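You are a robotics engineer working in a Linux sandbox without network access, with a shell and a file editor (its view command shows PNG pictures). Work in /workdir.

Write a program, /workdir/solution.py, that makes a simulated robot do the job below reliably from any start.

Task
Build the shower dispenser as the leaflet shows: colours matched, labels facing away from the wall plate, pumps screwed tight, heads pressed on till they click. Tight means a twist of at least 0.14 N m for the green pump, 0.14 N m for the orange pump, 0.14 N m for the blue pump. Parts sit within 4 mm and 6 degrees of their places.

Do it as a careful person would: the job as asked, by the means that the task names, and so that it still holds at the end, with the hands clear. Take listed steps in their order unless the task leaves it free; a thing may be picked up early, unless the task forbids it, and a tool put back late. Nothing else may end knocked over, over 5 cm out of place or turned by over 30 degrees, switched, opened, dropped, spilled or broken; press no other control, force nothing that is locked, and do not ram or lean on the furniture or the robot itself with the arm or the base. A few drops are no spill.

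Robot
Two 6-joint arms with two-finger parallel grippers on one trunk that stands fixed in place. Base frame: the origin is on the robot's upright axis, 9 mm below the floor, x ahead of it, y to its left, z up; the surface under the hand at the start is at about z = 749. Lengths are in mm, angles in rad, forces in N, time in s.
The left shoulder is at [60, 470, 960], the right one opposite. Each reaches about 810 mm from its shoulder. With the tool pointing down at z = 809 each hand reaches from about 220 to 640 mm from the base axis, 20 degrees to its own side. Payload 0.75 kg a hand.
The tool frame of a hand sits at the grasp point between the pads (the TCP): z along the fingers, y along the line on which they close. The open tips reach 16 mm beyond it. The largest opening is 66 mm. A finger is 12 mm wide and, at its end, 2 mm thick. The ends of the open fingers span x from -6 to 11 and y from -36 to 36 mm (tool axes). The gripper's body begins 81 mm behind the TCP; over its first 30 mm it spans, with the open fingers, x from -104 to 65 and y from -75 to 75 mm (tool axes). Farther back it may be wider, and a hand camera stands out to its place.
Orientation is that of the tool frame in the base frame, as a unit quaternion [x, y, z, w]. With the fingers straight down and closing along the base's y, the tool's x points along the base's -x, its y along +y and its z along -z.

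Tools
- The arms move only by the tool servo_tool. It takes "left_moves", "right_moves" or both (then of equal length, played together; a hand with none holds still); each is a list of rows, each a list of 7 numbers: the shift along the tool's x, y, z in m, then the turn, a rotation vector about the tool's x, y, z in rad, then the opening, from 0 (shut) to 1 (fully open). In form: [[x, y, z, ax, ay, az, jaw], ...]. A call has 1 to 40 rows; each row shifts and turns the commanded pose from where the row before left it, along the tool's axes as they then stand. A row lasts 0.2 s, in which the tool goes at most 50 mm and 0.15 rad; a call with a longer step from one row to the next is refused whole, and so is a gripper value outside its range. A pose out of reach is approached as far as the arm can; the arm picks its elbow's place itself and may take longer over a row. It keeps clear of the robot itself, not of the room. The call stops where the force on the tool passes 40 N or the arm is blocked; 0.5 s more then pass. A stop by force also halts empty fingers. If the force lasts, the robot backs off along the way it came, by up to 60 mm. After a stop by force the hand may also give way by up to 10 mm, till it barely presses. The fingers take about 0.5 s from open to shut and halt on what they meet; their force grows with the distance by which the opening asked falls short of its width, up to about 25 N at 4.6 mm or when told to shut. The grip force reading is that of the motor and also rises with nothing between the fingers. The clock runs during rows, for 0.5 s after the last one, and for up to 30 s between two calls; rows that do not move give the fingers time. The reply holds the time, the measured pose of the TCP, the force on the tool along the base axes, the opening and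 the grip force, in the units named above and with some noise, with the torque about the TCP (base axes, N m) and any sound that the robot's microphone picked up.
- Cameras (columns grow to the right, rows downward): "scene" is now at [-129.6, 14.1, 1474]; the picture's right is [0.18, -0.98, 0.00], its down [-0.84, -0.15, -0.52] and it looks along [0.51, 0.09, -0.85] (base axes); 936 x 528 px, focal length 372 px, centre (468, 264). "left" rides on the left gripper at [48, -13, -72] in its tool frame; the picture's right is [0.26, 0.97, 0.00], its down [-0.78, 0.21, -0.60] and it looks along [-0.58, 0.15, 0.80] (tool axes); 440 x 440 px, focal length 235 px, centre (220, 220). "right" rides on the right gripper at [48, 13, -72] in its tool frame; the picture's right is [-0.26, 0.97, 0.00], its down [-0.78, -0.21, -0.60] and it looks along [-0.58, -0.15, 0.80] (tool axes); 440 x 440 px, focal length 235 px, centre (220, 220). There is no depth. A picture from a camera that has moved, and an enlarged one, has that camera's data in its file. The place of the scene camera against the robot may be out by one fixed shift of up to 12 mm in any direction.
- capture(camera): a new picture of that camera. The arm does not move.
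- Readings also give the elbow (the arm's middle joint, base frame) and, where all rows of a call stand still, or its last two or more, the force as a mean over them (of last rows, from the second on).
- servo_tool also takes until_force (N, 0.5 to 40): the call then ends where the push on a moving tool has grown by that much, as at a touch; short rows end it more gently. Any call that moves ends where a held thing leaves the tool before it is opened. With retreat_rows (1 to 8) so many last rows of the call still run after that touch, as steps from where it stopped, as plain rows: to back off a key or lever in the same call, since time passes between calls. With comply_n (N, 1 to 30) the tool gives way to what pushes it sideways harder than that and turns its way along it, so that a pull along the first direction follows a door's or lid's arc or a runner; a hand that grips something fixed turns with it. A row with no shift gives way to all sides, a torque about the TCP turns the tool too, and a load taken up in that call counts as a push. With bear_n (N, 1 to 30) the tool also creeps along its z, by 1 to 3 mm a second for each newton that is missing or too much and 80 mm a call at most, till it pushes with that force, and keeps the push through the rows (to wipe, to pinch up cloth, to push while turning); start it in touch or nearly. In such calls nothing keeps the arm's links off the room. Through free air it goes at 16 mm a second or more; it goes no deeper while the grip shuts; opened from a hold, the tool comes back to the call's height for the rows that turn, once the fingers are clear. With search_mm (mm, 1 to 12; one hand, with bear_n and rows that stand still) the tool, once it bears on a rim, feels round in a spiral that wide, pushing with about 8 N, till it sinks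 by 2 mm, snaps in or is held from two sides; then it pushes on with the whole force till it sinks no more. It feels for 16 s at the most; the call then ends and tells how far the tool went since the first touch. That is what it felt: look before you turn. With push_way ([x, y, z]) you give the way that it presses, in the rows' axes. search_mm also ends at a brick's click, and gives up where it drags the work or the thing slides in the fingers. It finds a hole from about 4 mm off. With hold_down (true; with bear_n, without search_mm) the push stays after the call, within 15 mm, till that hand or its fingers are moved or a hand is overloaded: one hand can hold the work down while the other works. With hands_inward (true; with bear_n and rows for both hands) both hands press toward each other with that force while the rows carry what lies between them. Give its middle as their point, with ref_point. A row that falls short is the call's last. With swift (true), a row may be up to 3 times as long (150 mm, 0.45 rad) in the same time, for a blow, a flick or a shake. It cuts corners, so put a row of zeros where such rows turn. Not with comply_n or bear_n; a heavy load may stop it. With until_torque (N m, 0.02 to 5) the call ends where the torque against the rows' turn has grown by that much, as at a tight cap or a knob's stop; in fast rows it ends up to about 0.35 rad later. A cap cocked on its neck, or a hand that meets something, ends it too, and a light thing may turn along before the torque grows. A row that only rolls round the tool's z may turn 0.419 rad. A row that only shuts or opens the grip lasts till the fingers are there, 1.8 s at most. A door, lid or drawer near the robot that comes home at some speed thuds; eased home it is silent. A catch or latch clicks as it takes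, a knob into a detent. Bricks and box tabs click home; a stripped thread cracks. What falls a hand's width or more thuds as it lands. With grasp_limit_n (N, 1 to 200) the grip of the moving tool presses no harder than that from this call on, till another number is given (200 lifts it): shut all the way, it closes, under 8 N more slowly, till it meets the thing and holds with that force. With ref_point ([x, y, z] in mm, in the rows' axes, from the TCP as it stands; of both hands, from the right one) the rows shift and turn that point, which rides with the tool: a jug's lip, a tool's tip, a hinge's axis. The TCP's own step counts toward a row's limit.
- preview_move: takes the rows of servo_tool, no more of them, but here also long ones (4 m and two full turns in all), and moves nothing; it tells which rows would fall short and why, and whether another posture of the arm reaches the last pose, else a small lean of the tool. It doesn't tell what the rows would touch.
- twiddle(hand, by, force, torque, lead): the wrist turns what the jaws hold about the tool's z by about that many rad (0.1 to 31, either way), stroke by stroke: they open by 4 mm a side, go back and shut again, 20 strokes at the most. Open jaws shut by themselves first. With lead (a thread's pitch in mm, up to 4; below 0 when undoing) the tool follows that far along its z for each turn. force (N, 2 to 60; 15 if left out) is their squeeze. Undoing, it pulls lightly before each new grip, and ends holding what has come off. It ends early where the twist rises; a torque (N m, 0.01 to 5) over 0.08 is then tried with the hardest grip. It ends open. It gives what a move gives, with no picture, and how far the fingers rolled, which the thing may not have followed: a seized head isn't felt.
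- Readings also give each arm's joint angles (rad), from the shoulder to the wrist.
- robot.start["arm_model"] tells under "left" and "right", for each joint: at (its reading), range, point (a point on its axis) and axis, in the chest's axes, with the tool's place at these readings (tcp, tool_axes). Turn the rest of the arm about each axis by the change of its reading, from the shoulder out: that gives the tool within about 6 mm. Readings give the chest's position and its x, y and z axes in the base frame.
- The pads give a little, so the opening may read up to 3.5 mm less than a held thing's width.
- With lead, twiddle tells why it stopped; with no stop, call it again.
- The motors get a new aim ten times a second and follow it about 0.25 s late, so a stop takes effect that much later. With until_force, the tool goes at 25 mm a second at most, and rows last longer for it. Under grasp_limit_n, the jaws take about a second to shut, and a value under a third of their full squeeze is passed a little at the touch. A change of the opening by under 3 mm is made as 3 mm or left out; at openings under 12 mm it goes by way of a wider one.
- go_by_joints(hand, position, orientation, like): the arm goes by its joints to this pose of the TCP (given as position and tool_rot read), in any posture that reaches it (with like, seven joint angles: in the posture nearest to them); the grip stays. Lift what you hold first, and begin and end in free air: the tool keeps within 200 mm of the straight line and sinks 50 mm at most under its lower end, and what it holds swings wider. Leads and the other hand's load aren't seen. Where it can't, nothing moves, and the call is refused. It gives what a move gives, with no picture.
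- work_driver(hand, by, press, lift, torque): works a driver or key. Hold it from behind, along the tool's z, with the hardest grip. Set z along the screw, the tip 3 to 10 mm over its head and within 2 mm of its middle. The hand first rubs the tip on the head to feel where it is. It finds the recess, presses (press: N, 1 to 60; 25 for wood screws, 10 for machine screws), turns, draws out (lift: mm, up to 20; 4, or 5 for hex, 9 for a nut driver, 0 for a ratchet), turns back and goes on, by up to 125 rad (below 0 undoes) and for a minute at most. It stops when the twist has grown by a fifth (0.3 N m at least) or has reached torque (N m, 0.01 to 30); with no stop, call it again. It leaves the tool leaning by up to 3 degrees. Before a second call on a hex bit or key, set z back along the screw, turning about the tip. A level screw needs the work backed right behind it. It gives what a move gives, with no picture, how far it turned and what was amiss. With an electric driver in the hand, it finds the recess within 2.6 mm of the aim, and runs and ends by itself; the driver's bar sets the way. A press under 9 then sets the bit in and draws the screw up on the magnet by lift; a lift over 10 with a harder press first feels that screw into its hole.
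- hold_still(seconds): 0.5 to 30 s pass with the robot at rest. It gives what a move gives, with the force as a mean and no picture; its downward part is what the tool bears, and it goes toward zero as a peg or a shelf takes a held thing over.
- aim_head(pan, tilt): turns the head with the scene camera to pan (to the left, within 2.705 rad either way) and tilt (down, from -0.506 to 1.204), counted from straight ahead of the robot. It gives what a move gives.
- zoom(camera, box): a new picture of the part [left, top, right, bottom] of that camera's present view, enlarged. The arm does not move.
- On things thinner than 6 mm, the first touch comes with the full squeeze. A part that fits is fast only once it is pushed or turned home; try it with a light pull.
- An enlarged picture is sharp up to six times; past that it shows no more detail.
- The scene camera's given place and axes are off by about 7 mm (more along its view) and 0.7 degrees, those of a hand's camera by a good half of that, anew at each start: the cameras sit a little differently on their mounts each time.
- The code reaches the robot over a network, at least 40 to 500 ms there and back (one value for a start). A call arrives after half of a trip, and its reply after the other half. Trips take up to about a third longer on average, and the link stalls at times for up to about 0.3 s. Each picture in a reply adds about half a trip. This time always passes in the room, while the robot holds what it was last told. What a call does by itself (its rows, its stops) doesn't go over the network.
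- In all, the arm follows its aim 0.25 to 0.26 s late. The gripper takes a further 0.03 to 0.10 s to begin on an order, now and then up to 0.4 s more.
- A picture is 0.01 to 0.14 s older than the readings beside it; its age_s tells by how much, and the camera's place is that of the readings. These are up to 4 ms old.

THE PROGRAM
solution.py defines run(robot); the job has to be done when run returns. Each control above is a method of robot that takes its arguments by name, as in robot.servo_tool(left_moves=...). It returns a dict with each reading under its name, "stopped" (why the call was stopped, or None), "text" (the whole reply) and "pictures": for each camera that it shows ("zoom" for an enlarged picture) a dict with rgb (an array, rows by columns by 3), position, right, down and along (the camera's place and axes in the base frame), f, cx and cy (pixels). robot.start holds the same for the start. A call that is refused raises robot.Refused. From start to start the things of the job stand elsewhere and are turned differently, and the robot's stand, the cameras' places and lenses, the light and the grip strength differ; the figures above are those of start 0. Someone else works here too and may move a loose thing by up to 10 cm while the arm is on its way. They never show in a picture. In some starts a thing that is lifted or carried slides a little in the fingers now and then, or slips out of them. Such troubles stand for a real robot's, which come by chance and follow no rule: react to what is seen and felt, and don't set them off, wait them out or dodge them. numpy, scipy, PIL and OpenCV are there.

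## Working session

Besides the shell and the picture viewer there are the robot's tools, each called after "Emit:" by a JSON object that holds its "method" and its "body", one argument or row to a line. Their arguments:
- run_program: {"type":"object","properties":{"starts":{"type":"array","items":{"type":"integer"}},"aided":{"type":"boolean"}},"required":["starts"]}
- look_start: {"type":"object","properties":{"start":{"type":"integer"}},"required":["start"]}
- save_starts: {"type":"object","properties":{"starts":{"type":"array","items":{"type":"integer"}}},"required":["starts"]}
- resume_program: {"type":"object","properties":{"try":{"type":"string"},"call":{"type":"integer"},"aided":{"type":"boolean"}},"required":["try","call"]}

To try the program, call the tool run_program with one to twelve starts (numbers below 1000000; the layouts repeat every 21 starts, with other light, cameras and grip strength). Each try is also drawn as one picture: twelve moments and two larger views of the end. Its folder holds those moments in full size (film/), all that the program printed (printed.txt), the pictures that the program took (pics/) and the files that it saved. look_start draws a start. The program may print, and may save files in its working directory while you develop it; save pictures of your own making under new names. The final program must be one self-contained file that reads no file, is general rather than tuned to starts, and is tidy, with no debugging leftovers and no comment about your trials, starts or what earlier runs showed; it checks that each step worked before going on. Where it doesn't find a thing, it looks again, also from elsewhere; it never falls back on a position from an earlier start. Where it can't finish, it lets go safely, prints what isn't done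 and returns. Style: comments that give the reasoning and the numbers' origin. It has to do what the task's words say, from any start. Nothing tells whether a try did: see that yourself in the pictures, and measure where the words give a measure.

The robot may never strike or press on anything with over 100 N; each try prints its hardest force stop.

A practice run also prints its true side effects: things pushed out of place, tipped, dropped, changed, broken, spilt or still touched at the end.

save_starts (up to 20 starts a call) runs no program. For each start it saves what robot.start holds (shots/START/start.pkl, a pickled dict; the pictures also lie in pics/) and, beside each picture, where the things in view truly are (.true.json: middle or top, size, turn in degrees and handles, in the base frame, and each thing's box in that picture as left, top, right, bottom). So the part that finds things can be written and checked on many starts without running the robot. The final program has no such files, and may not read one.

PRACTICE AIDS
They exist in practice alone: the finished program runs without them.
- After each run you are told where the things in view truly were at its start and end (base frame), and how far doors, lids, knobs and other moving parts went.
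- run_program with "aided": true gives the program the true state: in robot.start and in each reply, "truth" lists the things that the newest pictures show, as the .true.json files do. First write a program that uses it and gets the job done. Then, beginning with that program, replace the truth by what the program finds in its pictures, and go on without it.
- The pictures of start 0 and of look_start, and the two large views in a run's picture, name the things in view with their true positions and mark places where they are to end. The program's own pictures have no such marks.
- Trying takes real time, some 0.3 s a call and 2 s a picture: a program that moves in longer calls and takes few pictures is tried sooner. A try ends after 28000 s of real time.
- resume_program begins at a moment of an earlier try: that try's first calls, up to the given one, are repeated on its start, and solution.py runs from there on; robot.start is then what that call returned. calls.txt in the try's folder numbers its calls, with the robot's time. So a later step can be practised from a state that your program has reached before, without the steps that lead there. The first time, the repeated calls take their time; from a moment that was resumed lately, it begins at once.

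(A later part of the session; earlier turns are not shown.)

```bash
cd /workdir && ls runs/003_start1 runs/003_start1/pics runs/003_start1/film; head -c 3500 runs/003_start1/printed.txt; cat runs/003_start1/calls.txt; python3 -c "
import glob,numpy as np
from PIL import Image
f=sorted(glob.glob('runs/003_start1/pics/*zoom*.png'))
ims=[np.array(Image.open(x).convert('RGB')) for x in f]
Image.fromarray(np.vstack([np.hstack(ims[1:3]),np.hstack(ims[3:5])])).save('pics/m.png')
Image.fromarray(np.vstack([np.hstack(ims[5:7]),np.hstack(ims[7:9])])).save('pics/m2.png')
"
```

```text
runs/003_start1:
calls.txt
film
film.png
pics
printed.txt
solution.py

runs/003_start1/film:
00_0s.png
01_0s.png
02_6s.png
03_6s.png
04_6s.png
05_6s.png
06_6s.png
07_6s.png
08_6s.png
09_6s.png
10_7s.png
11_7s.png

runs/003_start1/pics:
000_left.json
000_left.png
000_right.json
000_right.png
000_scene.json
000_scene.png
005_scene.json
005_scene.png
006_zoom.json
006_zoom.png
007_zoom.json
007_zoom.png
008_zoom.json
008_zoom.png
009_zoom.json
009_zoom.png
010_zoom.json
010_zoom.png
011_zoom.json
011_zoom.png
012_zoom.json
012_zoom.png
013_zoom.json
013_zoom.png
014_zoom.json
014_zoom.png
t: 2.5
left_position: [252.9, 640.6, 1075.6]
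left_tool_rot: [0.0, 1.0, -0.003, -0.005]
left_ft_force: [6.1, 6.0, 2.9]
left_wrist_torque: [0.16, -0.37, 0.04]
left_opening: 66.0
left_gripper_force: 0.1
left_joint angles: [-0.723, -0.328, 0.0, 1.859, -0.002, 1.623, -0.723]
left_elbow: [30.1, 444.2, 1263.1]
right_position: [392.1, -214.0, 995.9]
right_tool_rot: [-0.002, 1.0, -0.006, -0.005]
right_ft_force: [0.8, 0.3, 0.0]
right_wrist_torque: [0.08, 0.11, -0.01]
right_opening: 66.0
right_gripper_force: 0.0
right_joint angles: [0.658, 0.227, 0.0, 1.491, -0.003, 1.442, 0.653]
right_elbow: [159.0, -393.0, 1239.0]
chest position: [-0.1, 0.1, 960.0]
chest axes: [[1.0, 0.0001, 0.0], [-0.0001, 1.0, 0.0], [0.0, 0.0, 1.0]]
head pan, tilt: [0.017, 0.81]
t: 4.8
left_position: [252.6, 640.5, 1075.6]
left_tool_rot: [0.0, 1.0, -0.003, -0.004]
left_ft_force: [6.0, 6.1, 2.7]
left_wrist_torque: [0.18, -0.37, 0.04]
left_opening: 66.0
left_gripper_force: 0.1
left_joint angles: [-0.723, -0.328, 0.0, 1.859, -0.002, 1.623, -0.724]
left_elbow: [30.1, 443.1, 1263.1]
right_position: [252.7, -641.5, 1076.2]
right_tool_rot: [-0.001, 1.0, 0.005, -0.005]
right_ft_force: [9.0, -6.6, 4.2]
right_wrist_torque: [-0.2, -0.33, 0.02]
right_opening: 66.0
right_gripper_force: 0.1
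right_joint angles: [-0.728, -0.323, 0.0, 1.854, 0.002, 1.627, -0.73]
right_elbow: [30.7, -444.1, 1263.0]
chest position: [-0.1, 0.1, 960.0]
chest axes: [[1.0, -0.0001, 0.0], [0.0001, 1.0, 0.0], [0.0, 0.0, 1.0]]
head pan, tilt: [0.017, 0.81]
t: 5.8
left_position: [252.6, 640.5, 1075.6]
left_tool_rot: [0.0, 1.0, -0.003, -0.004]
left_ft_force: [7.2, 5.5, 2.5]
left_wrist_torque: [0.18, -0.34, 0.02]
left_opening: 66.0
left_gripper_force: 0.0
left_joint angles: [-0.723, -0.328, 0.0, 1.859, -0.002, 1.623, -0.724]
left_elbow: [30.1, 443.1, 1263.1]
right_position: [252.2, -641.2, 1076.0]
right_tool_rot: [-0.001, 1.0, 0.005, -0.005]
right_ft_force: [7.7, -5.8, 3.5]
right_wrist_torque: [-0.14, -0.27, 0.0]
right_opening: 66.0
right_gripper_force: 0.0
right_joint angles: [-0.728, -0.325, 0.0, 1.855, 0.002, 1.627, -0.731]
right_elbow: [30.7, -444.1, 1263.0]
chest position: [-0.1, 0.1, 960.0]
chest axes: [[1.0, 0.0, 0.0], [0.0, 1.0, 0.0], [0.0, 0.0, 1.0]]
head pan, tilt: [0.0, 0.799]
taken
3.52 times; it has an f, cx and cy of its own (528, 936, 3) {'position': array([-1.1230e+02, -1.0000e-01,  1.4934e+03]), 'right': array([-8.e-04, -1.e+00,  0.e+00]), 'down': array([-7.17e-01,  6.00e-04, -6.97e-01]), 'along': array([ 6.97e-01, -6.00e-04, -7.17e-01]), 'f': 1468.1, 'cx': 214.6, 'cy': 577.3, 'age_s': 0.038}
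8.12 times; it has an f, cx and cy of its own (528, 936, 3) {'position': array([-1.1230e+02, -1.0000e-01,  1.4934e+03]), 'right': array([-8.e-04, -1.e+00,  0.e+00]), 'down': array([-7.17e-01,  6.00e-04, -6.97e-01]), 'along': array([ 6.97e-01, -6.00e-04, -7.17e-01]), 'f': 3388.0, 'cx': 228.4, 'cy': 1251.0, 'age_s': 0.049}
8.12 times; it has an f, cx and cy of its own (528, 936, 3) {'position': array([-1.1230e+02, -1.0000e-01,  1.4934e+03]), 'right': array([-8.e-04, -1.e+00,  0.e+00]), 'down': array([-7.17e-01,  6.00e-04, -6.97e-01]), 'along': array([ 6.97e-01, -6.00e-04, -7.17e-01]), 'f': 3388.0, 'cx': -462.1, 'cy': 1251.0, 'age_s': 0.049}
8.12 times; it has an f, cx and cy of its own (528, 936, 3) {'position': array([-1.1230e+02, -1.0000e-01,  1.4934e+03]), 'right': array([-8.e-04, -1.e+00,  0.e+00]), 'down': array([-7.17e-01,  6.00e-04, -6.97e-01]), 'along': array([ 6.97e-01, -6.00e-04, -7.17e-01]), 'f': 3388.0, 'cx1 2.5 s go_by_joints
2 4.8 s go_by_joints
3 5.8 s aim_head
4 5.9 s capture
5 6.0 s zoom
6 6.1 s zoom
7 6.2 s zoom
8 6.3 s zoom
9 6.4 s zoom
10 6.5 s zoom
11 6.6 s zoom
12 6.7 s zoom
13 6.8 s zoom
```

View /workdir/pics/m.png

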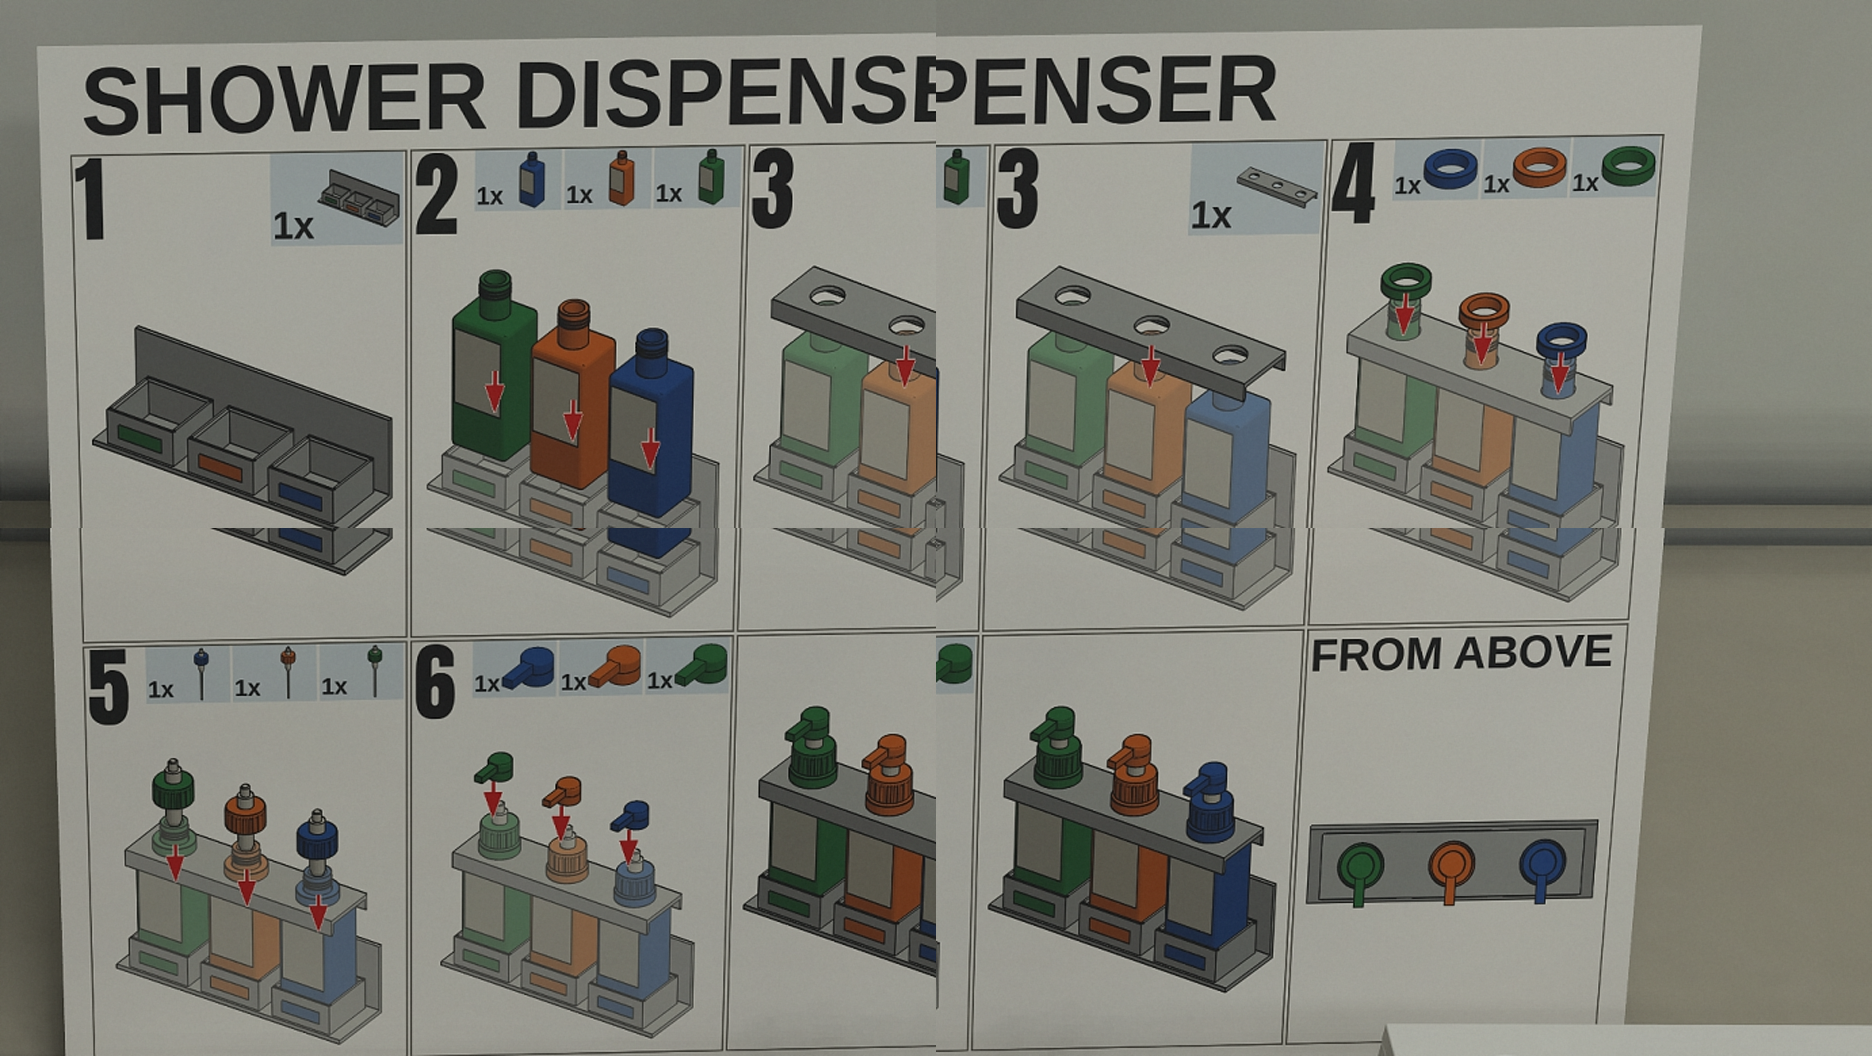

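View /workdir/pics/m2.png

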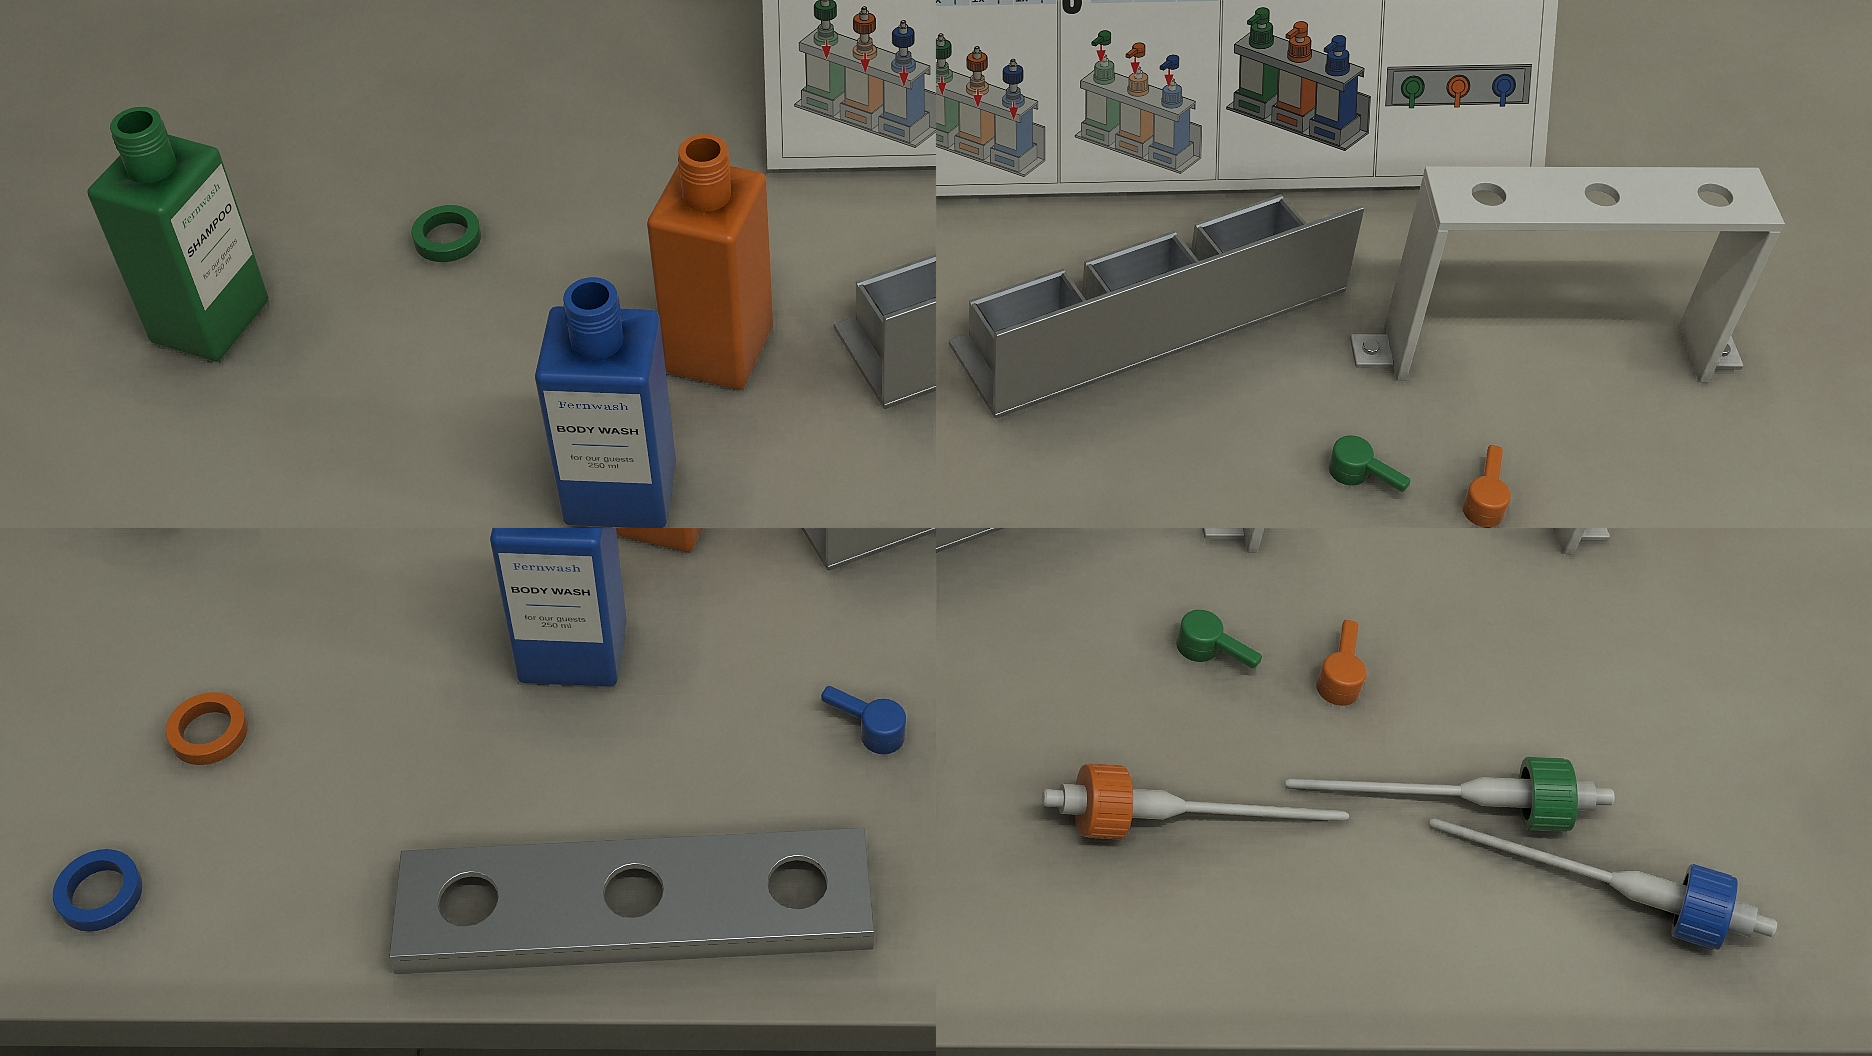

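View /workdir/runs/003_start1/film.png

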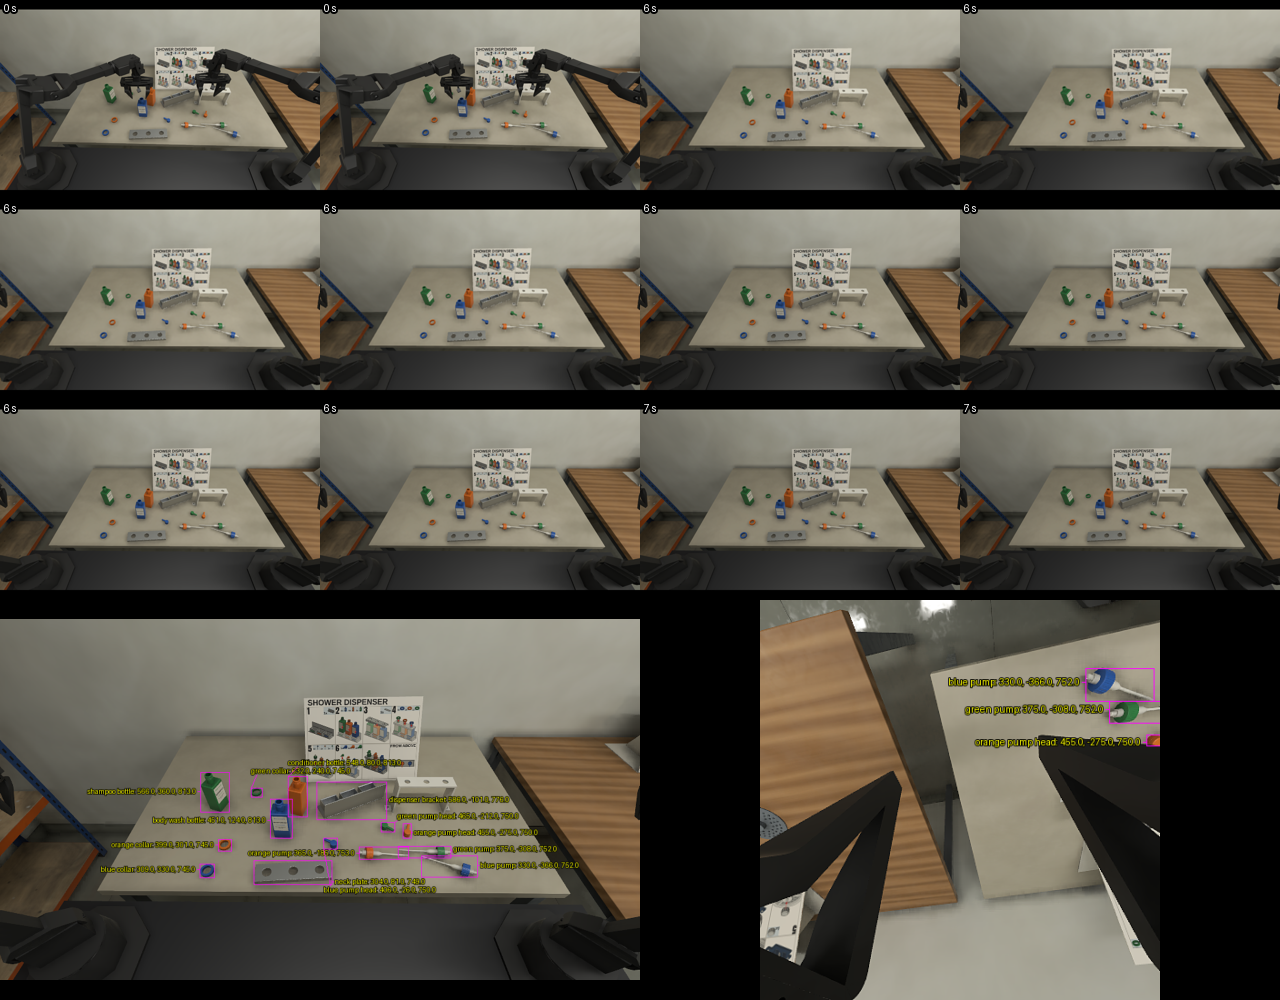

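```bash
mkdir -p /workdir/dev && cd /workdir && cat > solution.py <<'E'
import numpy as np, pickle, time, os, sys
from scipy.spatial.transform import Rotation as Rot
LOG=[]
def orient(az,tilt,roll):
    # tool z leans by tilt toward azimuth az
    R0=np.diag([-1.,1,-1])
    return Rot.from_euler('z',az).as_matrix()@Rot.from_euler('y',-tilt).as_matrix()@R0@Rot.from_euler('z',roll).as_matrix()
def run(robot):
    print(os.getcwd(), os.cpu_count(), sys.version)
    t=time.time(); a=np.random.rand(600,600); [np.sort(a,axis=0) for _ in range(50)]; print('bench',time.time()-t)
    def call(n,**k):
        t=time.time()
        try: r=getattr(robot,n)(**k)
        except robot.Refused as e:
            print('refused',n,k,e); return None
        LOG.append((n,k,r)); r['wall']=time.time()-t
        return r
    LOG.append(('start',{},robot.start))
    call('go_by_joints',hand='right',position=[250,-640,1080],orientation=[0,1,0,0])
    r=call('go_by_joints',hand='left',position=[350,150,960],orientation=[0,1,0,0])
    print(r['left_position'],r['wall'])
    def step(row,n=1,**k):
        r=call('servo_tool',left_moves=[row]*n,**k)
        print(row,n,r['t'],r['left_position'],r['left_tool_rot'],r['left_ft_force'],r['left_joint angles'],list(r['pictures']),round(r['wall'],2))
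        return r
    r=step([0,0,0,0,0,0,1]); print(r['text'], list(r))
    step([0,0,0,0,0,0,1])
    for ax in range(3):
        for sg in (1,-1):
            for i in range(6):
                row=[0,0,0,0,0,0,1]; row[ax]=sg*0.001
                step(row)
    r=call('preview_move',left_moves=[[-0.4,0,0,0,0,0,1]]); print(r)
    pickle.dump(LOG,open('log.pkl','wb'))
E
python3 -c "
import numpy as np,time,cv2,scipy
print(np.__version__,cv2.__version__,scipy.__version__)
t=time.time(); a=np.random.rand(600,600); [np.sort(a,axis=0) for _ in range(50)]; print('bench',time.time()-t)"
```

```text
2.3.5 4.12.0 1.16.1
bench 0.2142953872680664
```

Emit:
{"method": "run_program", "body": {
  "starts": [1],
  "aided": true
}}

```text
start 1: the program ran to its end; ended at 33 s after 41 calls; force stops 0; side effects: none; picture: runs/004_start1/film.png
truly, at the start (base frame, mm): dispenser bracket middle [586.0, -101.0, 776.0], turned 116.0 degrees; shampoo bottle middle [566.0, 360.0, 813.0], turned -20.0 degrees; green collar middle [632.0, 240.0, 745.0], turned -168.0 degrees; conditioner bottle middle [548.0, 80.0, 813.0], turned 163.0 degrees; orange collar middle [399.0, 301.0, 745.0], turned -175.0 degrees; body wash bottle middle [451.0, 124.0, 813.0], turned -92.0 degrees; blue collar middle [309.0, 330.0, 745.0], turned 23.0 degrees; neck plate middle [304.0, 81.0, 749.0], turned -86.0 degrees; green pump middle [375.0, -308.0, 752.0], turned 152.0 degrees; green pump head middle [465.0, -212.0, 750.0], turned -39.0 degrees; orange pump middle [365.0, -185.0, 753.0], turned -89.0 degrees; orange pump head middle [455.0, -275.0, 750.0], turned 73.0 degrees; blue pump middle [330.0, -366.0, 752.0], turned 133.0 degrees; blue pump head middle [406.0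, -26.0, 750.0], turned 151.0 degrees; dispenser leaflet middle [789.0, -147.0, 873.0], turned -88.0 degrees
truly, at the end (base frame, mm): dispenser bracket middle [586.0, -101.0, 776.0], turned 116.0 degrees; shampoo bottle middle [566.0, 360.0, 813.0], turned -20.0 degrees; green collar middle [632.0, 240.0, 745.0], turned -168.0 degrees; conditioner bottle middle [548.0, 80.0, 813.0], turned 163.0 degrees; orange collar middle [399.0, 301.0, 745.0], turned -175.0 degrees; body wash bottle middle [451.0, 124.0, 813.0], turned -92.0 degrees; blue collar middle [309.0, 330.0, 745.0], turned 23.0 degrees; neck plate middle [304.0, 81.0, 749.0], turned -86.0 degrees; green pump middle [375.0, -308.0, 752.0], turned 152.0 degrees; green pump head middle [465.0, -212.0, 750.0], turned -39.0 degrees; orange pump middle [365.0, -185.0, 753.0], turned -89.0 degrees; orange pump head middle [455.0, -275.0, 750.0], turned 73.0 degrees; blue pump middle [330.0, -366.0, 752.0], turned 133.0 degrees; blue pump head middle [406.0, -26.0, 750.0], turned 151.0 degrees
] [0.001, 1.0, 0.01, -0.01] [-2.2, 2.3, -4.0] [0.831, 0.298, 0.0, 1.545, 0.002, 1.325, 0.827] [] 0.56
{'stopped': None, 'text': 'left hand would fall short: row 1 (row 1: the arm is stretched; short by 216.0 mm and 0.0 rad; no clear posture reaches the last pose from here)', 'left hand would fall short': 'row 1 (row 1: the arm is stretched; short by 216.0 mm and 0.0 rad; no clear posture reaches the last pose from here)', 'truth': [{'name': 'dispenser bracket', 'centre': [586.0, -101.0, 776.0], 'size': [236.0, 64.0, 70.0], 'yaw': 116.0, 'tilt': 0, 'foot_top_z': [741.0, 811.0]}, {'name': 'shampoo bottle', 'centre': [566.0, 360.0, 813.0], 'size': [52.0, 46.0, 145.0], 'yaw': -20.0, 'tilt': 0, 'foot_top_z': [741.0, 886.0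]}, {'name': 'green collar', 'centre': [632.0, 240.0, 745.0], 'size': [38.0, 36.0, 9.0], 'yaw': -168.0, 'tilt': 0, 'foot_top_z': [741.0, 750.0]}, {'name': 'conditioner bottle', 'centre': [548.0, 80.0, 813.0], 'size': [52.0, 46.0, 145.0], 'yaw': 163.0, 'tilt': 0, 'foot_top_z': [741.0, 886.0]}, {'name': 'orange collar', 'centre': [399.0, 301.0, 745.0], 'size': [38.0, 36.0, 9.0], 'yaw': -175.0, 'tilt': 0, 'foot_top_z': [741.0, 750.0]}, {'name': 'body wash bottle', 'centre': [451.0, 124.0, 813.0], 'size': [52.0, 46.0, 145.0], 'yaw': -92.0, 'tilt': 0, 'foot_top_z': [741.0, 886.0]}, {'name': 'blue collar', 'centre': [309.0, 330.0, 745.0], 'size': [38.0, 36.0, 9.0], 'yaw': 23.0, 'tilt': 0, 'foot_top_z': [741.0, 750.0]}, {'name': 'neck plate', 'centre': [304.0, 81.0, 749.0], 'size': [216.0, 54.0, 16.0], 'yaw': -86.0, 'tilt': 0, 'foot_top_z': [741.0, 757.0]}, {'name': 'green pump', 'centre': [375.0, -308.0, 752.0], 'size': [34.0, 34.0, 151.0], 'yaw': 152.0, 'tilt': 83, 'foot_top_z': [722.0, 783.0]}, {'name': 'green pump head', 'centre': [465.0, -212.0, 750.0], 'size': [22.0, 45.0, 18.0], 'yaw': -39.0, 'tilt': 0, 'foot_top_z': [741.0, 759.0]}, {'name': 'orange pump', 'centre': [365.0, -185.0, 753.0], 'size': [34.0, 34.0, 151.0], 'yaw': -89.0, 'tilt': 82, 'foot_top_z': [726.0, 780.0]}, {'name': 'orange pump head', 'centre': [455.0, -275.0, 750.0], 'size': [22.0, 45.0, 18.0], 'yaw': 73.0, 'tilt': 0, 'foot_top_z': [741.0, 759.0]}, {'name': 'blue pump', 'centre': [330.0, -366.0, 752.0], 'size': [34.0, 34.0, 151.0], 'yaw': 133.0, 'tilt': 83, 'foot_top_z': [722.0, 783.0]}, {'name': 'blue pump head', 'centre': [406.0, -26.0, 750.0], 'size': [22.0, 45.0, 18.0], 'yaw': 151.0, 'tilt': 0, 'foot_top_z': [741.0, 759.0]}], 'pictures': {}, 'wall': 0.09559249877929688}
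```

```bash
cd /workdir; d=$(ls -d runs/* | tail -1); ls $d; cat $d/printed.txt | cut -c1-260
```

```text
calls.txt
film
film.png
log.pkl
pics
printed.txt
solution.py
/workdir/runs/004_start1 2 3.13.15 (main, Aug  5 2026, 12:25:43) [GCC 15.3.0]
bench 0.1827852725982666
[350.7, 151.2, 947.1] 0.6183421611785889
[0, 0, 0, 0, 0, 0, 1] 1 4.4 [350.0, 151.6, 946.4] [0.002, 1.0, 0.013, -0.012] [10.7, -11.4, 0.1] [0.831, 0.314, 0.0, 1.531, 0.002, 1.333, 0.826] [] 0.4
t: 4.4
left_position: [350.0, 151.6, 946.4]
left_tool_rot: [0.002, 1.0, 0.013, -0.012]
left_ft_force: [10.7, -11.4, 0.1]
left_mean force: [10.75, -11.3, 0.3]
left_wrist_torque: [0.37, 0.17, -0.04]
left_opening: 66.0
left_gripper_force: 0.0
left_joint angles: [0.831, 0.314, 0.0, 1.531, 0.002, 1.333, 0.826]
left_elbow: [161.0, 359.8, 1227.1]
right_position: [252.2, -641.4, 1075.8]
right_tool_rot: [-0.001, 1.0, 0.006, -0.005]
right_ft_force: [8.3, -5.7, 4.1]
right_mean force: [7.65, -6.31, 3.56]
right_wrist_torque: [-0.1, -0.2, -0.03]
right_opening: 66.0
right_gripper_force: 0.0
right_joint angles: [-0.73, -0.325, 0.0, 1.855, 0.002, 1.628, -0.733]
right_elbow: [31.0, -444.1, 1263.0]
left joints allow a turn about the tool's z of: [3.84, -2.094]
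chest position: [-0.1, 0.1, 960.0]
chest axes: [[1.0, 0.0, 0.0], [0.0, 1.0, 0.0], [0.0, 0.0, 1.0]]
head pan, tilt: [0.017, 0.81] ['stopped', 'text', 't', 'left_position', 'left_tool_rot', 'left_ft_force', 'left_mean force', 'left_wrist_torque', 'left_opening', 'left_gripper_force', 'left_joint angles', 'left_elbow', 'right_position', 'right_tool_rot', 'righ
[0, 0, 0, 0, 0, 0, 1] 1 5.2 [350.0, 151.6, 946.4] [0.002, 1.0, 0.013, -0.012] [11.0, -11.5, 0.4] [0.831, 0.314, 0.0, 1.531, 0.002, 1.333, 0.826] [] 0.4
[0.001, 0, 0, 0, 0, 0, 1] 1 5.9 [349.3, 152.1, 946.7] [0.001, 1.0, 0.013, -0.012] [10.0, -10.8, 0.1] [0.831, 0.309, 0.0, 1.534, 0.002, 1.333, 0.827] [] 0.52
[0.001, 0, 0, 0, 0, 0, 1] 1 6.7 [348.5, 152.0, 946.5] [0.001, 1.0, 0.013, -0.012] [10.5, -11.7, 0.7] [0.834, 0.309, 0.0, 1.536, 0.002, 1.332, 0.829] [] 0.36
[0.001, 0, 0, 0, 0, 0, 1] 1 7.5 [347.9, 151.2, 947.2] [0.001, 1.0, 0.012, -0.012] [10.4, -11.3, -1.1] [0.836, 0.307, 0.0, 1.538, 0.002, 1.332, 0.833] [] 0.39
[0.001, 0, 0, 0, 0, 0, 1] 1 8.2 [346.7, 151.8, 946.7] [0.001, 1.0, 0.013, -0.012] [10.2, -10.8, 0.9] [0.836, 0.305, 0.0, 1.541, 0.002, 1.332, 0.833] [] 0.4
[0.001, 0, 0, 0, 0, 0, 1] 1 9.0 [346.0, 152.4, 946.6] [0.001, 1.0, 0.013, -0.012] [10.1, -10.9, 0.0] [0.838, 0.302, 0.0, 1.546, 0.002, 1.328, 0.834] [] 0.41
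[0.001, 0, 0, 0, 0, 0, 1] 1 9.8 [344.9, 151.5, 947.0] [0.001, 1.0, 0.013, -0.012] [10.8, -11.6, -0.3] [0.84, 0.3, 0.0, 1.548, 0.002, 1.328, 0.838] [] 0.42
[-0.001, 0, 0, 0, 0, 0, 1] 1 10.5 [344.4, 151.5, 947.1] [0.001, 1.0, 0.013, -0.012] [7.0, -8.4, -0.8] [0.841, 0.3, 0.0, 1.55, 0.002, 1.328, 0.838] [] 0.43
[-0.001, 0, 0, 0, 0, 0, 1] 1 11.3 [344.4, 151.5, 947.1] [0.001, 1.0, 0.013, -0.012] [6.1, -6.1, -1.8] [0.841, 0.3, 0.0, 1.55, 0.002, 1.328, 0.838] [] 0.6
[-0.001, 0, 0, 0, 0, 0, 1] 1 12.1 [344.4, 151.6, 947.1] [0.001, 1.0, 0.013, -0.012] [2.8, -3.8, -2.5] [0.841, 0.3, 0.0, 1.55, 0.002, 1.328, 0.838] [] 0.44
[-0.001, 0, 0, 0, 0, 0, 1] 1 12.8 [344.9, 152.0, 947.1] [0.001, 1.0, 0.013, -0.012] [-1.7, -0.4, -4.1] [0.84, 0.3, 0.0, 1.55, 0.002, 1.328, 0.836] [] 0.45
[-0.001, 0, 0, 0, 0, 0, 1] 1 13.6 [345.4, 151.7, 947.5] [0.001, 1.0, 0.012, -0.011] [-2.6, 1.6, -3.9] [0.84, 0.3, 0.0, 1.548, 0.002, 1.328, 0.836] [] 0.44
[-0.001, 0, 0, 0, 0, 0, 1] 1 14.3 [347.3, 152.1, 948.4] [0.001, 1.0, 0.011, -0.01] [-2.7, 2.4, -5.0] [0.836, 0.3, 0.0, 1.545, 0.002, 1.328, 0.833] [] 0.45
[0, 0.001, 0, 0, 0, 0, 1] 1 15.1 [347.3, 152.1, 948.4] [0.001, 1.0, 0.011, -0.01] [-3.0, 2.0, -4.4] [0.836, 0.3, 0.0, 1.545, 0.002, 1.328, 0.833] [] 0.43
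[0, 0.001, 0, 0, 0, 0, 1] 1 15.9 [347.8, 152.5, 948.4] [0.001, 1.0, 0.011, -0.01] [1.0, -1.3, -2.9] [0.834, 0.3, 0.0, 1.545, 0.002, 1.328, 0.831] [] 0.44
[0, 0.001, 0, 0, 0, 0, 1] 1 16.6 [348.5, 153.3, 948.7] [0.001, 1.0, 0.011, -0.01] [5.1, -5.7, -2.1] [0.831, 0.3, 0.0, 1.545, 0.002, 1.328, 0.827] [] 0.55
[0, 0.001, 0, 0, 0, 0, 1] 1 17.4 [348.9, 153.7, 948.7] [0.001, 1.0, 0.011, -0.01] [5.7, -8.2, -0.8] [0.829, 0.3, 0.0, 1.545, 0.002, 1.328, 0.826] [] 0.42
[0, 0.001, 0, 0, 0, 0, 1] 1 18.2 [348.4, 154.9, 947.5] [0.001, 1.0, 0.012, -0.011] [10.1, -11.5, -0.2] [0.829, 0.298, 0.0, 1.548, 0.002, 1.328, 0.826] [] 0.42
[0, 0.001, 0, 0, 0, 0, 1] 1 18.9 [348.8, 155.3, 947.5] [0.001, 1.0, 0.012, -0.011] [10.1, -11.5, 0.0] [0.827, 0.298, 0.0, 1.55, 0.002, 1.328, 0.824] [] 0.4
[0, -0.001, 0, 0, 0, 0, 1] 1 19.7 [348.5, 155.6, 947.2] [0.001, 1.0, 0.012, -0.012] [9.5, -10.8, -0.1] [0.827, 0.298, 0.0, 1.55, 0.002, 1.328, 0.824] [] 0.38
[0, -0.001, 0, 0, 0, 0, 1] 1 20.5 [348.5, 155.6, 947.1] [0.001, 1.0, 0.012, -0.012] [5.2, -5.8, -3.3] [0.827, 0.298, 0.0, 1.55, 0.002, 1.326, 0.824] [] 0.37
[0, -0.001, 0, 0, 0, 0, 1] 1 21.2 [348.5, 155.6, 947.1] [0.001, 1.0, 0.012, -0.012] [1.3, -0.6, -4.2] [0.827, 0.298, 0.0, 1.55, 0.002, 1.326, 0.824] [] 0.39
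[0, -0.001, 0, 0, 0, 0, 1] 1 22.0 [348.6, 155.5, 947.2] [0.001, 1.0, 0.012, -0.012] [-1.5, 2.1, -5.3] [0.827, 0.298, 0.0, 1.55, 0.002, 1.326, 0.824] [] 0.54
[0, -0.001, 0, 0, 0, 0, 1] 1 22.8 [349.5, 154.4, 948.4] [0.001, 1.0, 0.01, -0.01] [-3.3, 3.5, -4.3] [0.827, 0.298, 0.0, 1.546, 0.002, 1.326, 0.826] [] 0.41
[0, -0.001, 0, 0, 0, 0, 1] 1 23.5 [349.2, 153.9, 948.5] [0.001, 1.0, 0.01, -0.01] [-3.0, 3.4, -4.4] [0.829, 0.298, 0.0, 1.545, 0.002, 1.326, 0.826] [] 0.4
[0, 0, 0.001, 0, 0, 0, 1] 1 24.3 [349.2, 153.9, 948.5] [0.001, 1.0, 0.01, -0.01] [-1.4, 3.4, -4.1] [0.829, 0.298, 0.0, 1.545, 0.002, 1.326, 0.826] [] 0.41
[0, 0, 0.001, 0, 0, 0, 1] 1 25.1 [348.7, 153.8, 948.7] [0.001, 1.0, 0.01, -0.01] [-2.3, 2.3, -0.9] [0.831, 0.298, 0.0, 1.545, 0.002, 1.326, 0.827] [] 0.4
[0, 0, 0.001, 0, 0, 0, 1] 1 25.8 [348.8, 153.4, 948.7] [0.001, 1.0, 0.01, -0.01] [-1.8, 1.5, 1.1] [0.831, 0.298, 0.0, 1.545, 0.002, 1.325, 0.827] [] 0.4
[0, 0, 0.001, 0, 0, 0, 1] 1 26.6 [349.0, 152.9, 948.6] [0.001, 1.0, 0.009, -0.009] [1.4, -0.9, 1.7] [0.831, 0.298, 0.0, 1.545, 0.002, 1.321, 0.827] [] 0.39
[0, 0, 0.001, 0, 0, 0, 1] 1 27.4 [349.5, 152.4, 948.6] [0.001, 1.0, 0.007, -0.007] [2.4, -2.3, 3.0] [0.831, 0.298, 0.0, 1.545, 0.002, 1.319, 0.827] [] 0.49
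[0, 0, 0.001, 0, 0, 0, 1] 1 28.1 [349.5, 152.4, 948.6] [0.001, 1.0, 0.007, -0.007] [1.7, -2.3, 2.5] [0.831, 0.298, 0.0, 1.545, 0.002, 1.319, 0.827] [] 0.34
[0, 0, -0.001, 0, 0, 0, 1] 1 28.9 [349.5, 152.4, 948.6] [0.001, 1.0, 0.007, -0.007] [2.4, -2.2, 2.6] [0.831, 0.298, 0.0, 1.545, 0.002, 1.319, 0.827] [] 0.36
[0, 0, -0.001, 0, 0, 0, 1] 1 29.7 [349.5, 152.4, 948.6] [0.001, 1.0, 0.007, -0.007] [5.1, -4.9, 2.1] [0.831, 0.298, 0.0, 1.545, 0.002, 1.319, 0.827] [] 0.37
[0, 0, -0.001, 0, 0, 0, 1] 1 30.4 [349.5, 152.4, 948.6] [0.001, 1.0, 0.007, -0.007] [3.0, -3.3, 0.8] [0.831, 0.298, 0.0, 1.545, 0.002, 1.319, 0.827] [] 0.4
[0, 0, -0.001, 0, 0, 0, 1] 1 31.2 [349.3, 152.5, 948.6] [0.001, 1.0, 0.008, -0.008] [-1.5, 2.0, -3.3] [0.831, 0.298, 0.0, 1.545, 0.002, 1.319, 0.827] [] 0.38
[0, 0, -0.001, 0, 0, 0, 1] 1 32.0 [348.9, 153.0, 948.7] [0.001, 1.0, 0.009, -0.009] [-3.8, 4.7, -3.1] [0.831, 0.298, 0.0, 1.545, 0.002, 1.323, 0.827] [] 0.39
[0, 0, -0.001, 0, 0, 0, 1] 1 32.7 [348.6, 153.3, 948.7] [0.001, 1.0, 0.01, -0.01] [-2.2, 2.3, -4.0] [0.831, 0.298, 0.0, 1.545, 0.002, 1.325, 0.827] [] 0.56
{'stopped': None, 'text': 'left hand would fall short: row 1 (row 1: the arm is stretched; short by 216.0 mm and 0.0 rad; no clear posture reaches the last pose from here)', 'left hand would fall short': 'row 1 (row 1: the arm is stretched; short by 216.0 mm a
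```

```bash
cd /workdir && cat > dev/kin0.py <<'E'
import numpy as np, pickle, time
from scipy.spatial.transform import Rotation as Rot
def rz(a):
    c,s=np.cos(a),np.sin(a); return np.array([[c,-s,0],[s,c,0],[0,0,1.]])
def ry(a):
    c,s=np.cos(a),np.sin(a); return np.array([[c,0,s],[0,1.,0],[-s,0,c]])
def rx(a):
    c,s=np.cos(a),np.sin(a); return np.array([[1.,0,0],[0,c,-s],[0,s,c]])
def pose(R=np.eye(3),p=(0,0,0)):
    T=np.eye(4); T[:3,:3]=R; T[:3,3]=p; return T
def inv(T): return pose(T[:3,:3].T,-T[:3,:3].T@T[:3,3])
SG={'left':-1,'right':1}
L1=305.85;A1=0.19596;L2=300.;L3=199.8
LO=np.array([-3.054,-1.815,0.035,-3.054,-1.832,-3.054]);HI=np.array([3.054,1.2217,3.106,3.054,2.199,3.054])
def sh(h): return np.array([60,-470*SG[h],960.])
def fk(h,q):
    s=SG[h]; R=rz(s*q[0]); e=sh(h)+R@ry(q[1]+A1)[:,2]*L1
    R=R@ry(q[1]+q[2]); w=e+R[:,2]*L2
    R=R@rz(s*q[3])@ry(q[4])@rz(s*q[5])
    return pose(R,w+R[:,2]*L3)
def ik(h,T,flip=False):
    s=SG[h]; w=T[:3,3]-T[:3,2]*L3-sh(h); d=np.linalg.norm(w)
    if d>L1+L2-1: return None
    az=np.arctan2(w[1],w[0]); a=np.arccos(w[2]/d)
    b=np.arccos((L1*L1+d*d-L2*L2)/(2*L1*d)); c=np.arccos((d*d-L1*L1-L2*L2)/(2*L1*L2))
    q2=a-b-A1; q3=c+A1
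    M=(rz(az)@ry(q2+q3)).T@T[:3,:3]; f=-1 if flip else 1
    return np.array([s*az,q2,q3,s*np.arctan2(f*M[1,2],f*M[0,2]),f*np.arccos(np.clip(M[2,2],-1,1)),s*np.arctan2(f*M[2,1],-f*M[2,0])])
def read(r,h): return pose(Rot.from_quat(r[h+'_tool_rot']).as_matrix(),r[h+'_position'])
def jr(r,h): return np.delete(r[h+'_joint angles'],2)
def aim(h,p,tilt=0,roll=0,daz=0):
    d=np.array(p)-sh(h); az=np.arctan2(d[1],d[0])+daz
    return pose(rz(az)@ry(np.pi-tilt)@rz(roll),p)
class Rb:
    def __init__(s,robot):
        s.r=robot; s.log=[('start',{},robot.start,{})]; s.cmd={h:read(robot.start,h) for h in SG}; s.jaw={h:1 for h in SG}
    def call(s,n,**k):
        t=time.time()
        try: r=getattr(s.r,n)(**k)
        except s.r.Refused as e:
            print('refused',n,e); return None
        r['wall']=time.time()-t; s.log.append((n,k,r,{h:T.copy() for h,T in s.cmd.items()}))
        if r['stopped']: print('stopped',n,r['stopped'])
        return r
    def gbj(s,h,T):
        s.cmd[h]=T; q=ik(h,T)
        return s.call('go_by_joints',hand=h,position=T[:3,3].tolist(),orientation=Rot.from_matrix(T[:3,:3]).as_quat().tolist(),like=np.insert(q,2,0).tolist())
    def path(s,h,Ts,jaw=None,**k):
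        if jaw is not None: s.jaw[h]=jaw
        rows=[]
        for T in Ts:
            D=inv(s.cmd[h])@T; rows.append([*(D[:3,3]/1000),*Rot.from_matrix(D[:3,:3]).as_rotvec(),s.jaw[h]]); s.cmd[h]=T
        return s.call('servo_tool',**{h+'_moves':np.array(rows).tolist()},**k)
    def mv(s,h,T,jaw=None,**k):
        q0=ik(h,s.cmd[h]); q1=ik(h,T)
        for n in range(1,41):
            Ts=[fk(h,q0+(q1-q0)*i/n) for i in range(n+1)]
            Ds=[inv(a)@b for a,b in zip(Ts,Ts[1:])]
            if all(np.linalg.norm(D[:3,3])<45 and Rot.from_matrix(D[:3,:3]).magnitude()<0.145 for D in Ds): break
        return s.path(h,Ts[1:],jaw,**k)
    def zoom_at(s,cam,pic,p,half):
        d=np.array(p)-pic['position']; z=d@pic['along']; u=pic['cx']+pic['f']*(d@pic['right'])/z; v=pic['cy']+pic['f']*(d@pic['down'])/z
        k=half*pic['f']/z; H,W=pic['rgb'].shape[:2]
        return s.call('zoom',camera=cam,box=[int(max(0,u-k)),int(max(0,v-k)),int(min(W,u+k)),int(min(H,v+k))])
    def save(s): pickle.dump(s.log,open('log.pkl','wb'))
E
cat dev/kin0.py > solution.py; cat >> solution.py <<'E'
def run(robot):
    R=Rb(robot); rng=np.random.default_rng(0)
    park={h:pose(ry(np.pi),[250,-SG[h]*640,1080]) for h in SG}
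    for h in SG: R.gbj(h,park[h])
    R.call('aim_head',pan=0,tilt=0.85)
    r=R.call('capture',camera='scene'); sc=r['pictures']['scene']
    for t in r['truth']:
        if 'leaf' not in t['name']: R.zoom_at('scene',sc,t['centre'],100)
    R.zoom_at('scene',sc,[570,-340,800],100)
    for h in SG:
        n=0
        while n<26:
            p=[rng.uniform(280,560),-SG[h]*rng.uniform(20,380),rng.uniform(940,1040)]
            T=aim(h,p,rng.choice([0,0,rng.uniform(-0.2,0.7)]),rng.uniform(-2.3,2.3),rng.uniform(-0.7,0.7))
            q=ik(h,T)
            if q is None or (q<LO+.1).any() or (q>HI-.1).any() or q[4]<0.3: continue
            c=T[:3,3]+T[:3,:3]@[-0.7,0,0.8]*200
            if not(280<c[0]<600 and abs(c[1])<330): continue
            n+=1
            R.mv(h,T); R.call('capture',camera=h)
        # gripper shape
        for roll,jaw in((0,1),(0,0),(np.pi/2,1),(np.pi,0.5)):
            v=np.array([330,-SG[h]*200,1050])-sc['position']; v/=np.linalg.norm(v); y=np.cross([0,0,1],v); y/=np.linalg.norm(y)
            T=pose(np.c_[-v,y,np.cross(-v,y)]@ry(-0.5)@rz(-SG[h]*roll),[330,-SG[h]*200,980])
            if h=='left':
                R.mv(h,T,jaw); R.path(h,[T]); R.zoom_at('scene',sc,T[:3,3]-T[:3,2]*70,120); R.call('capture',camera=h)
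        R.mv(h,park[h],1)
    R.save()
E
```

```text
(no output)
```

Emit:
{"method": "run_program", "body": {
  "starts": [1,0],
  "aided": true
}}

```text
start 1: the program ran to its end; ended at 165 s after 141 calls; force stops 0; side effects: none; picture: runs/005_start1/film.png
truly, at the start (base frame, mm): dispenser bracket middle [586.0, -101.0, 776.0], turned 116.0 degrees; shampoo bottle middle [566.0, 360.0, 813.0], turned -20.0 degrees; green collar middle [632.0, 240.0, 745.0], turned -168.0 degrees; conditioner bottle middle [548.0, 80.0, 813.0], turned 163.0 degrees; orange collar middle [399.0, 301.0, 745.0], turned -175.0 degrees; body wash bottle middle [451.0, 124.0, 813.0], turned -92.0 degrees; blue collar middle [309.0, 330.0, 745.0], turned 23.0 degrees; neck plate middle [304.0, 81.0, 749.0], turned -86.0 degrees; green pump middle [375.0, -308.0, 752.0], turned 152.0 degrees; green pump head middle [465.0, -212.0, 750.0], turned -39.0 degrees; orange pump middle [365.0, -185.0, 753.0], turned -89.0 degrees; orange pump head middle [455.0, -275.0, 750.0], turned 73.0 degrees; blue pump middle [330.0, -366.0, 752.0], turned 133.0 degrees; blue pump head middle [406.0, -26.0, 750.0], turned 151.0 degrees; dispenser leaflet middle [789.0, -147.0, 873.0], turned -88.0 degrees
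truly, at the end (base frame, mm): dispenser bracket middle [586.0, -101.0, 776.0], turned 116.0 degrees; shampoo bottle middle [566.0, 360.0, 813.0], turned -20.0 degrees; green collar middle [632.0, 240.0, 745.0], turned -168.0 degrees; conditioner bottle middle [548.0, 80.0, 813.0], turned 163.0 degrees; orange collar middle [399.0, 301.0, 745.0], turned -175.0 degrees; body wash bottle middle [451.0, 124.0, 813.0], turned -92.0 degrees; blue collar middle [309.0, 330.0, 745.0], turned 23.0 degrees; neck plate middle [304.0, 81.0, 749.0], turned -86.0 degrees; green pump middle [375.0, -308.0, 752.0], turned 152.0 degrees; green pump head middle [465.0, -212.0, 750.0], turned -39.0 degrees; orange pump middle [365.0, -185.0, 753.0], turned -89.0 degrees; orange pump head middle [455.0, -275.0, 750.0], turned 73.0 degrees; blue pump middle [330.0, -366.0, 752.0], turned 133.0 degrees; blue pump head middle [406.0, -26.0, 750.0], turned 151.0 degrees

start 0: the program ran to its end; ended at 226 s after 141 calls; force stops 0; side effects: none; picture: runs/005_start0/film.png
truly, at the start (base frame, mm): dispenser bracket middle [467.0, 45.0, 784.0], turned -80.0 degrees; shampoo bottle middle [637.0, 193.0, 822.0], turned 9.0 degrees; green collar middle [504.0, 285.0, 754.0], turned -119.0 degrees; conditioner bottle middle [523.0, 372.0, 822.0], turned 148.0 degrees; orange collar middle [550.0, 521.0, 754.0], turned 156.0 degrees; body wash bottle middle [620.0, 100.0, 822.0], turned -71.0 degrees; blue collar middle [622.0, 287.0, 754.0], turned -38.0 degrees; neck plate middle [323.0, 163.0, 757.0], turned -93.0 degrees; green pump middle [266.0, -256.0, 761.0], turned -169.0 degrees; green pump head middle [370.0, -319.0, 758.0], turned -121.0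 degrees; orange pump middle [364.0, -23.0, 761.0], turned -8.0 degrees; orange pump head middle [326.0, -242.0, 758.0], turned 128.0 degrees; blue pump middle [478.0, -169.0, 761.0], turned 177.0 degrees; blue pump head middle [306.0, -92.0, 758.0], turned 150.0 degrees
truly, at the end (base frame, mm): dispenser bracket middle [467.0, 45.0, 784.0], turned -80.0 degrees; shampoo bottle middle [637.0, 193.0, 822.0], turned 9.0 degrees; green collar middle [504.0, 285.0, 754.0], turned -119.0 degrees; conditioner bottle middle [523.0, 372.0, 822.0], turned 148.0 degrees; orange collar middle [550.0, 521.0, 754.0], turned 156.0 degrees; body wash bottle middle [620.0, 100.0, 822.0], turned -71.0 degrees; blue collar middle [622.0, 287.0, 754.0], turned -38.0 degrees; neck plate middle [323.0, 163.0, 757.0], turned -93.0 degrees; green pump middle [266.0, -256.0, 761.0], turned -169.0 degrees; green pump head middle [370.0, -319.0, 758.0], turned -121.0 degrees; orange pump middle [364.0, -23.0, 761.0], turned -8.0 degrees; orange pump head middle [326.0, -242.0, 758.0], turned 128.0 degrees; blue pump middle [478.0, -169.0, 761.0], turned 177.0 degrees; blue pump head middle [306.0, -92.0, 758.0], turned 150.0 degrees
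```

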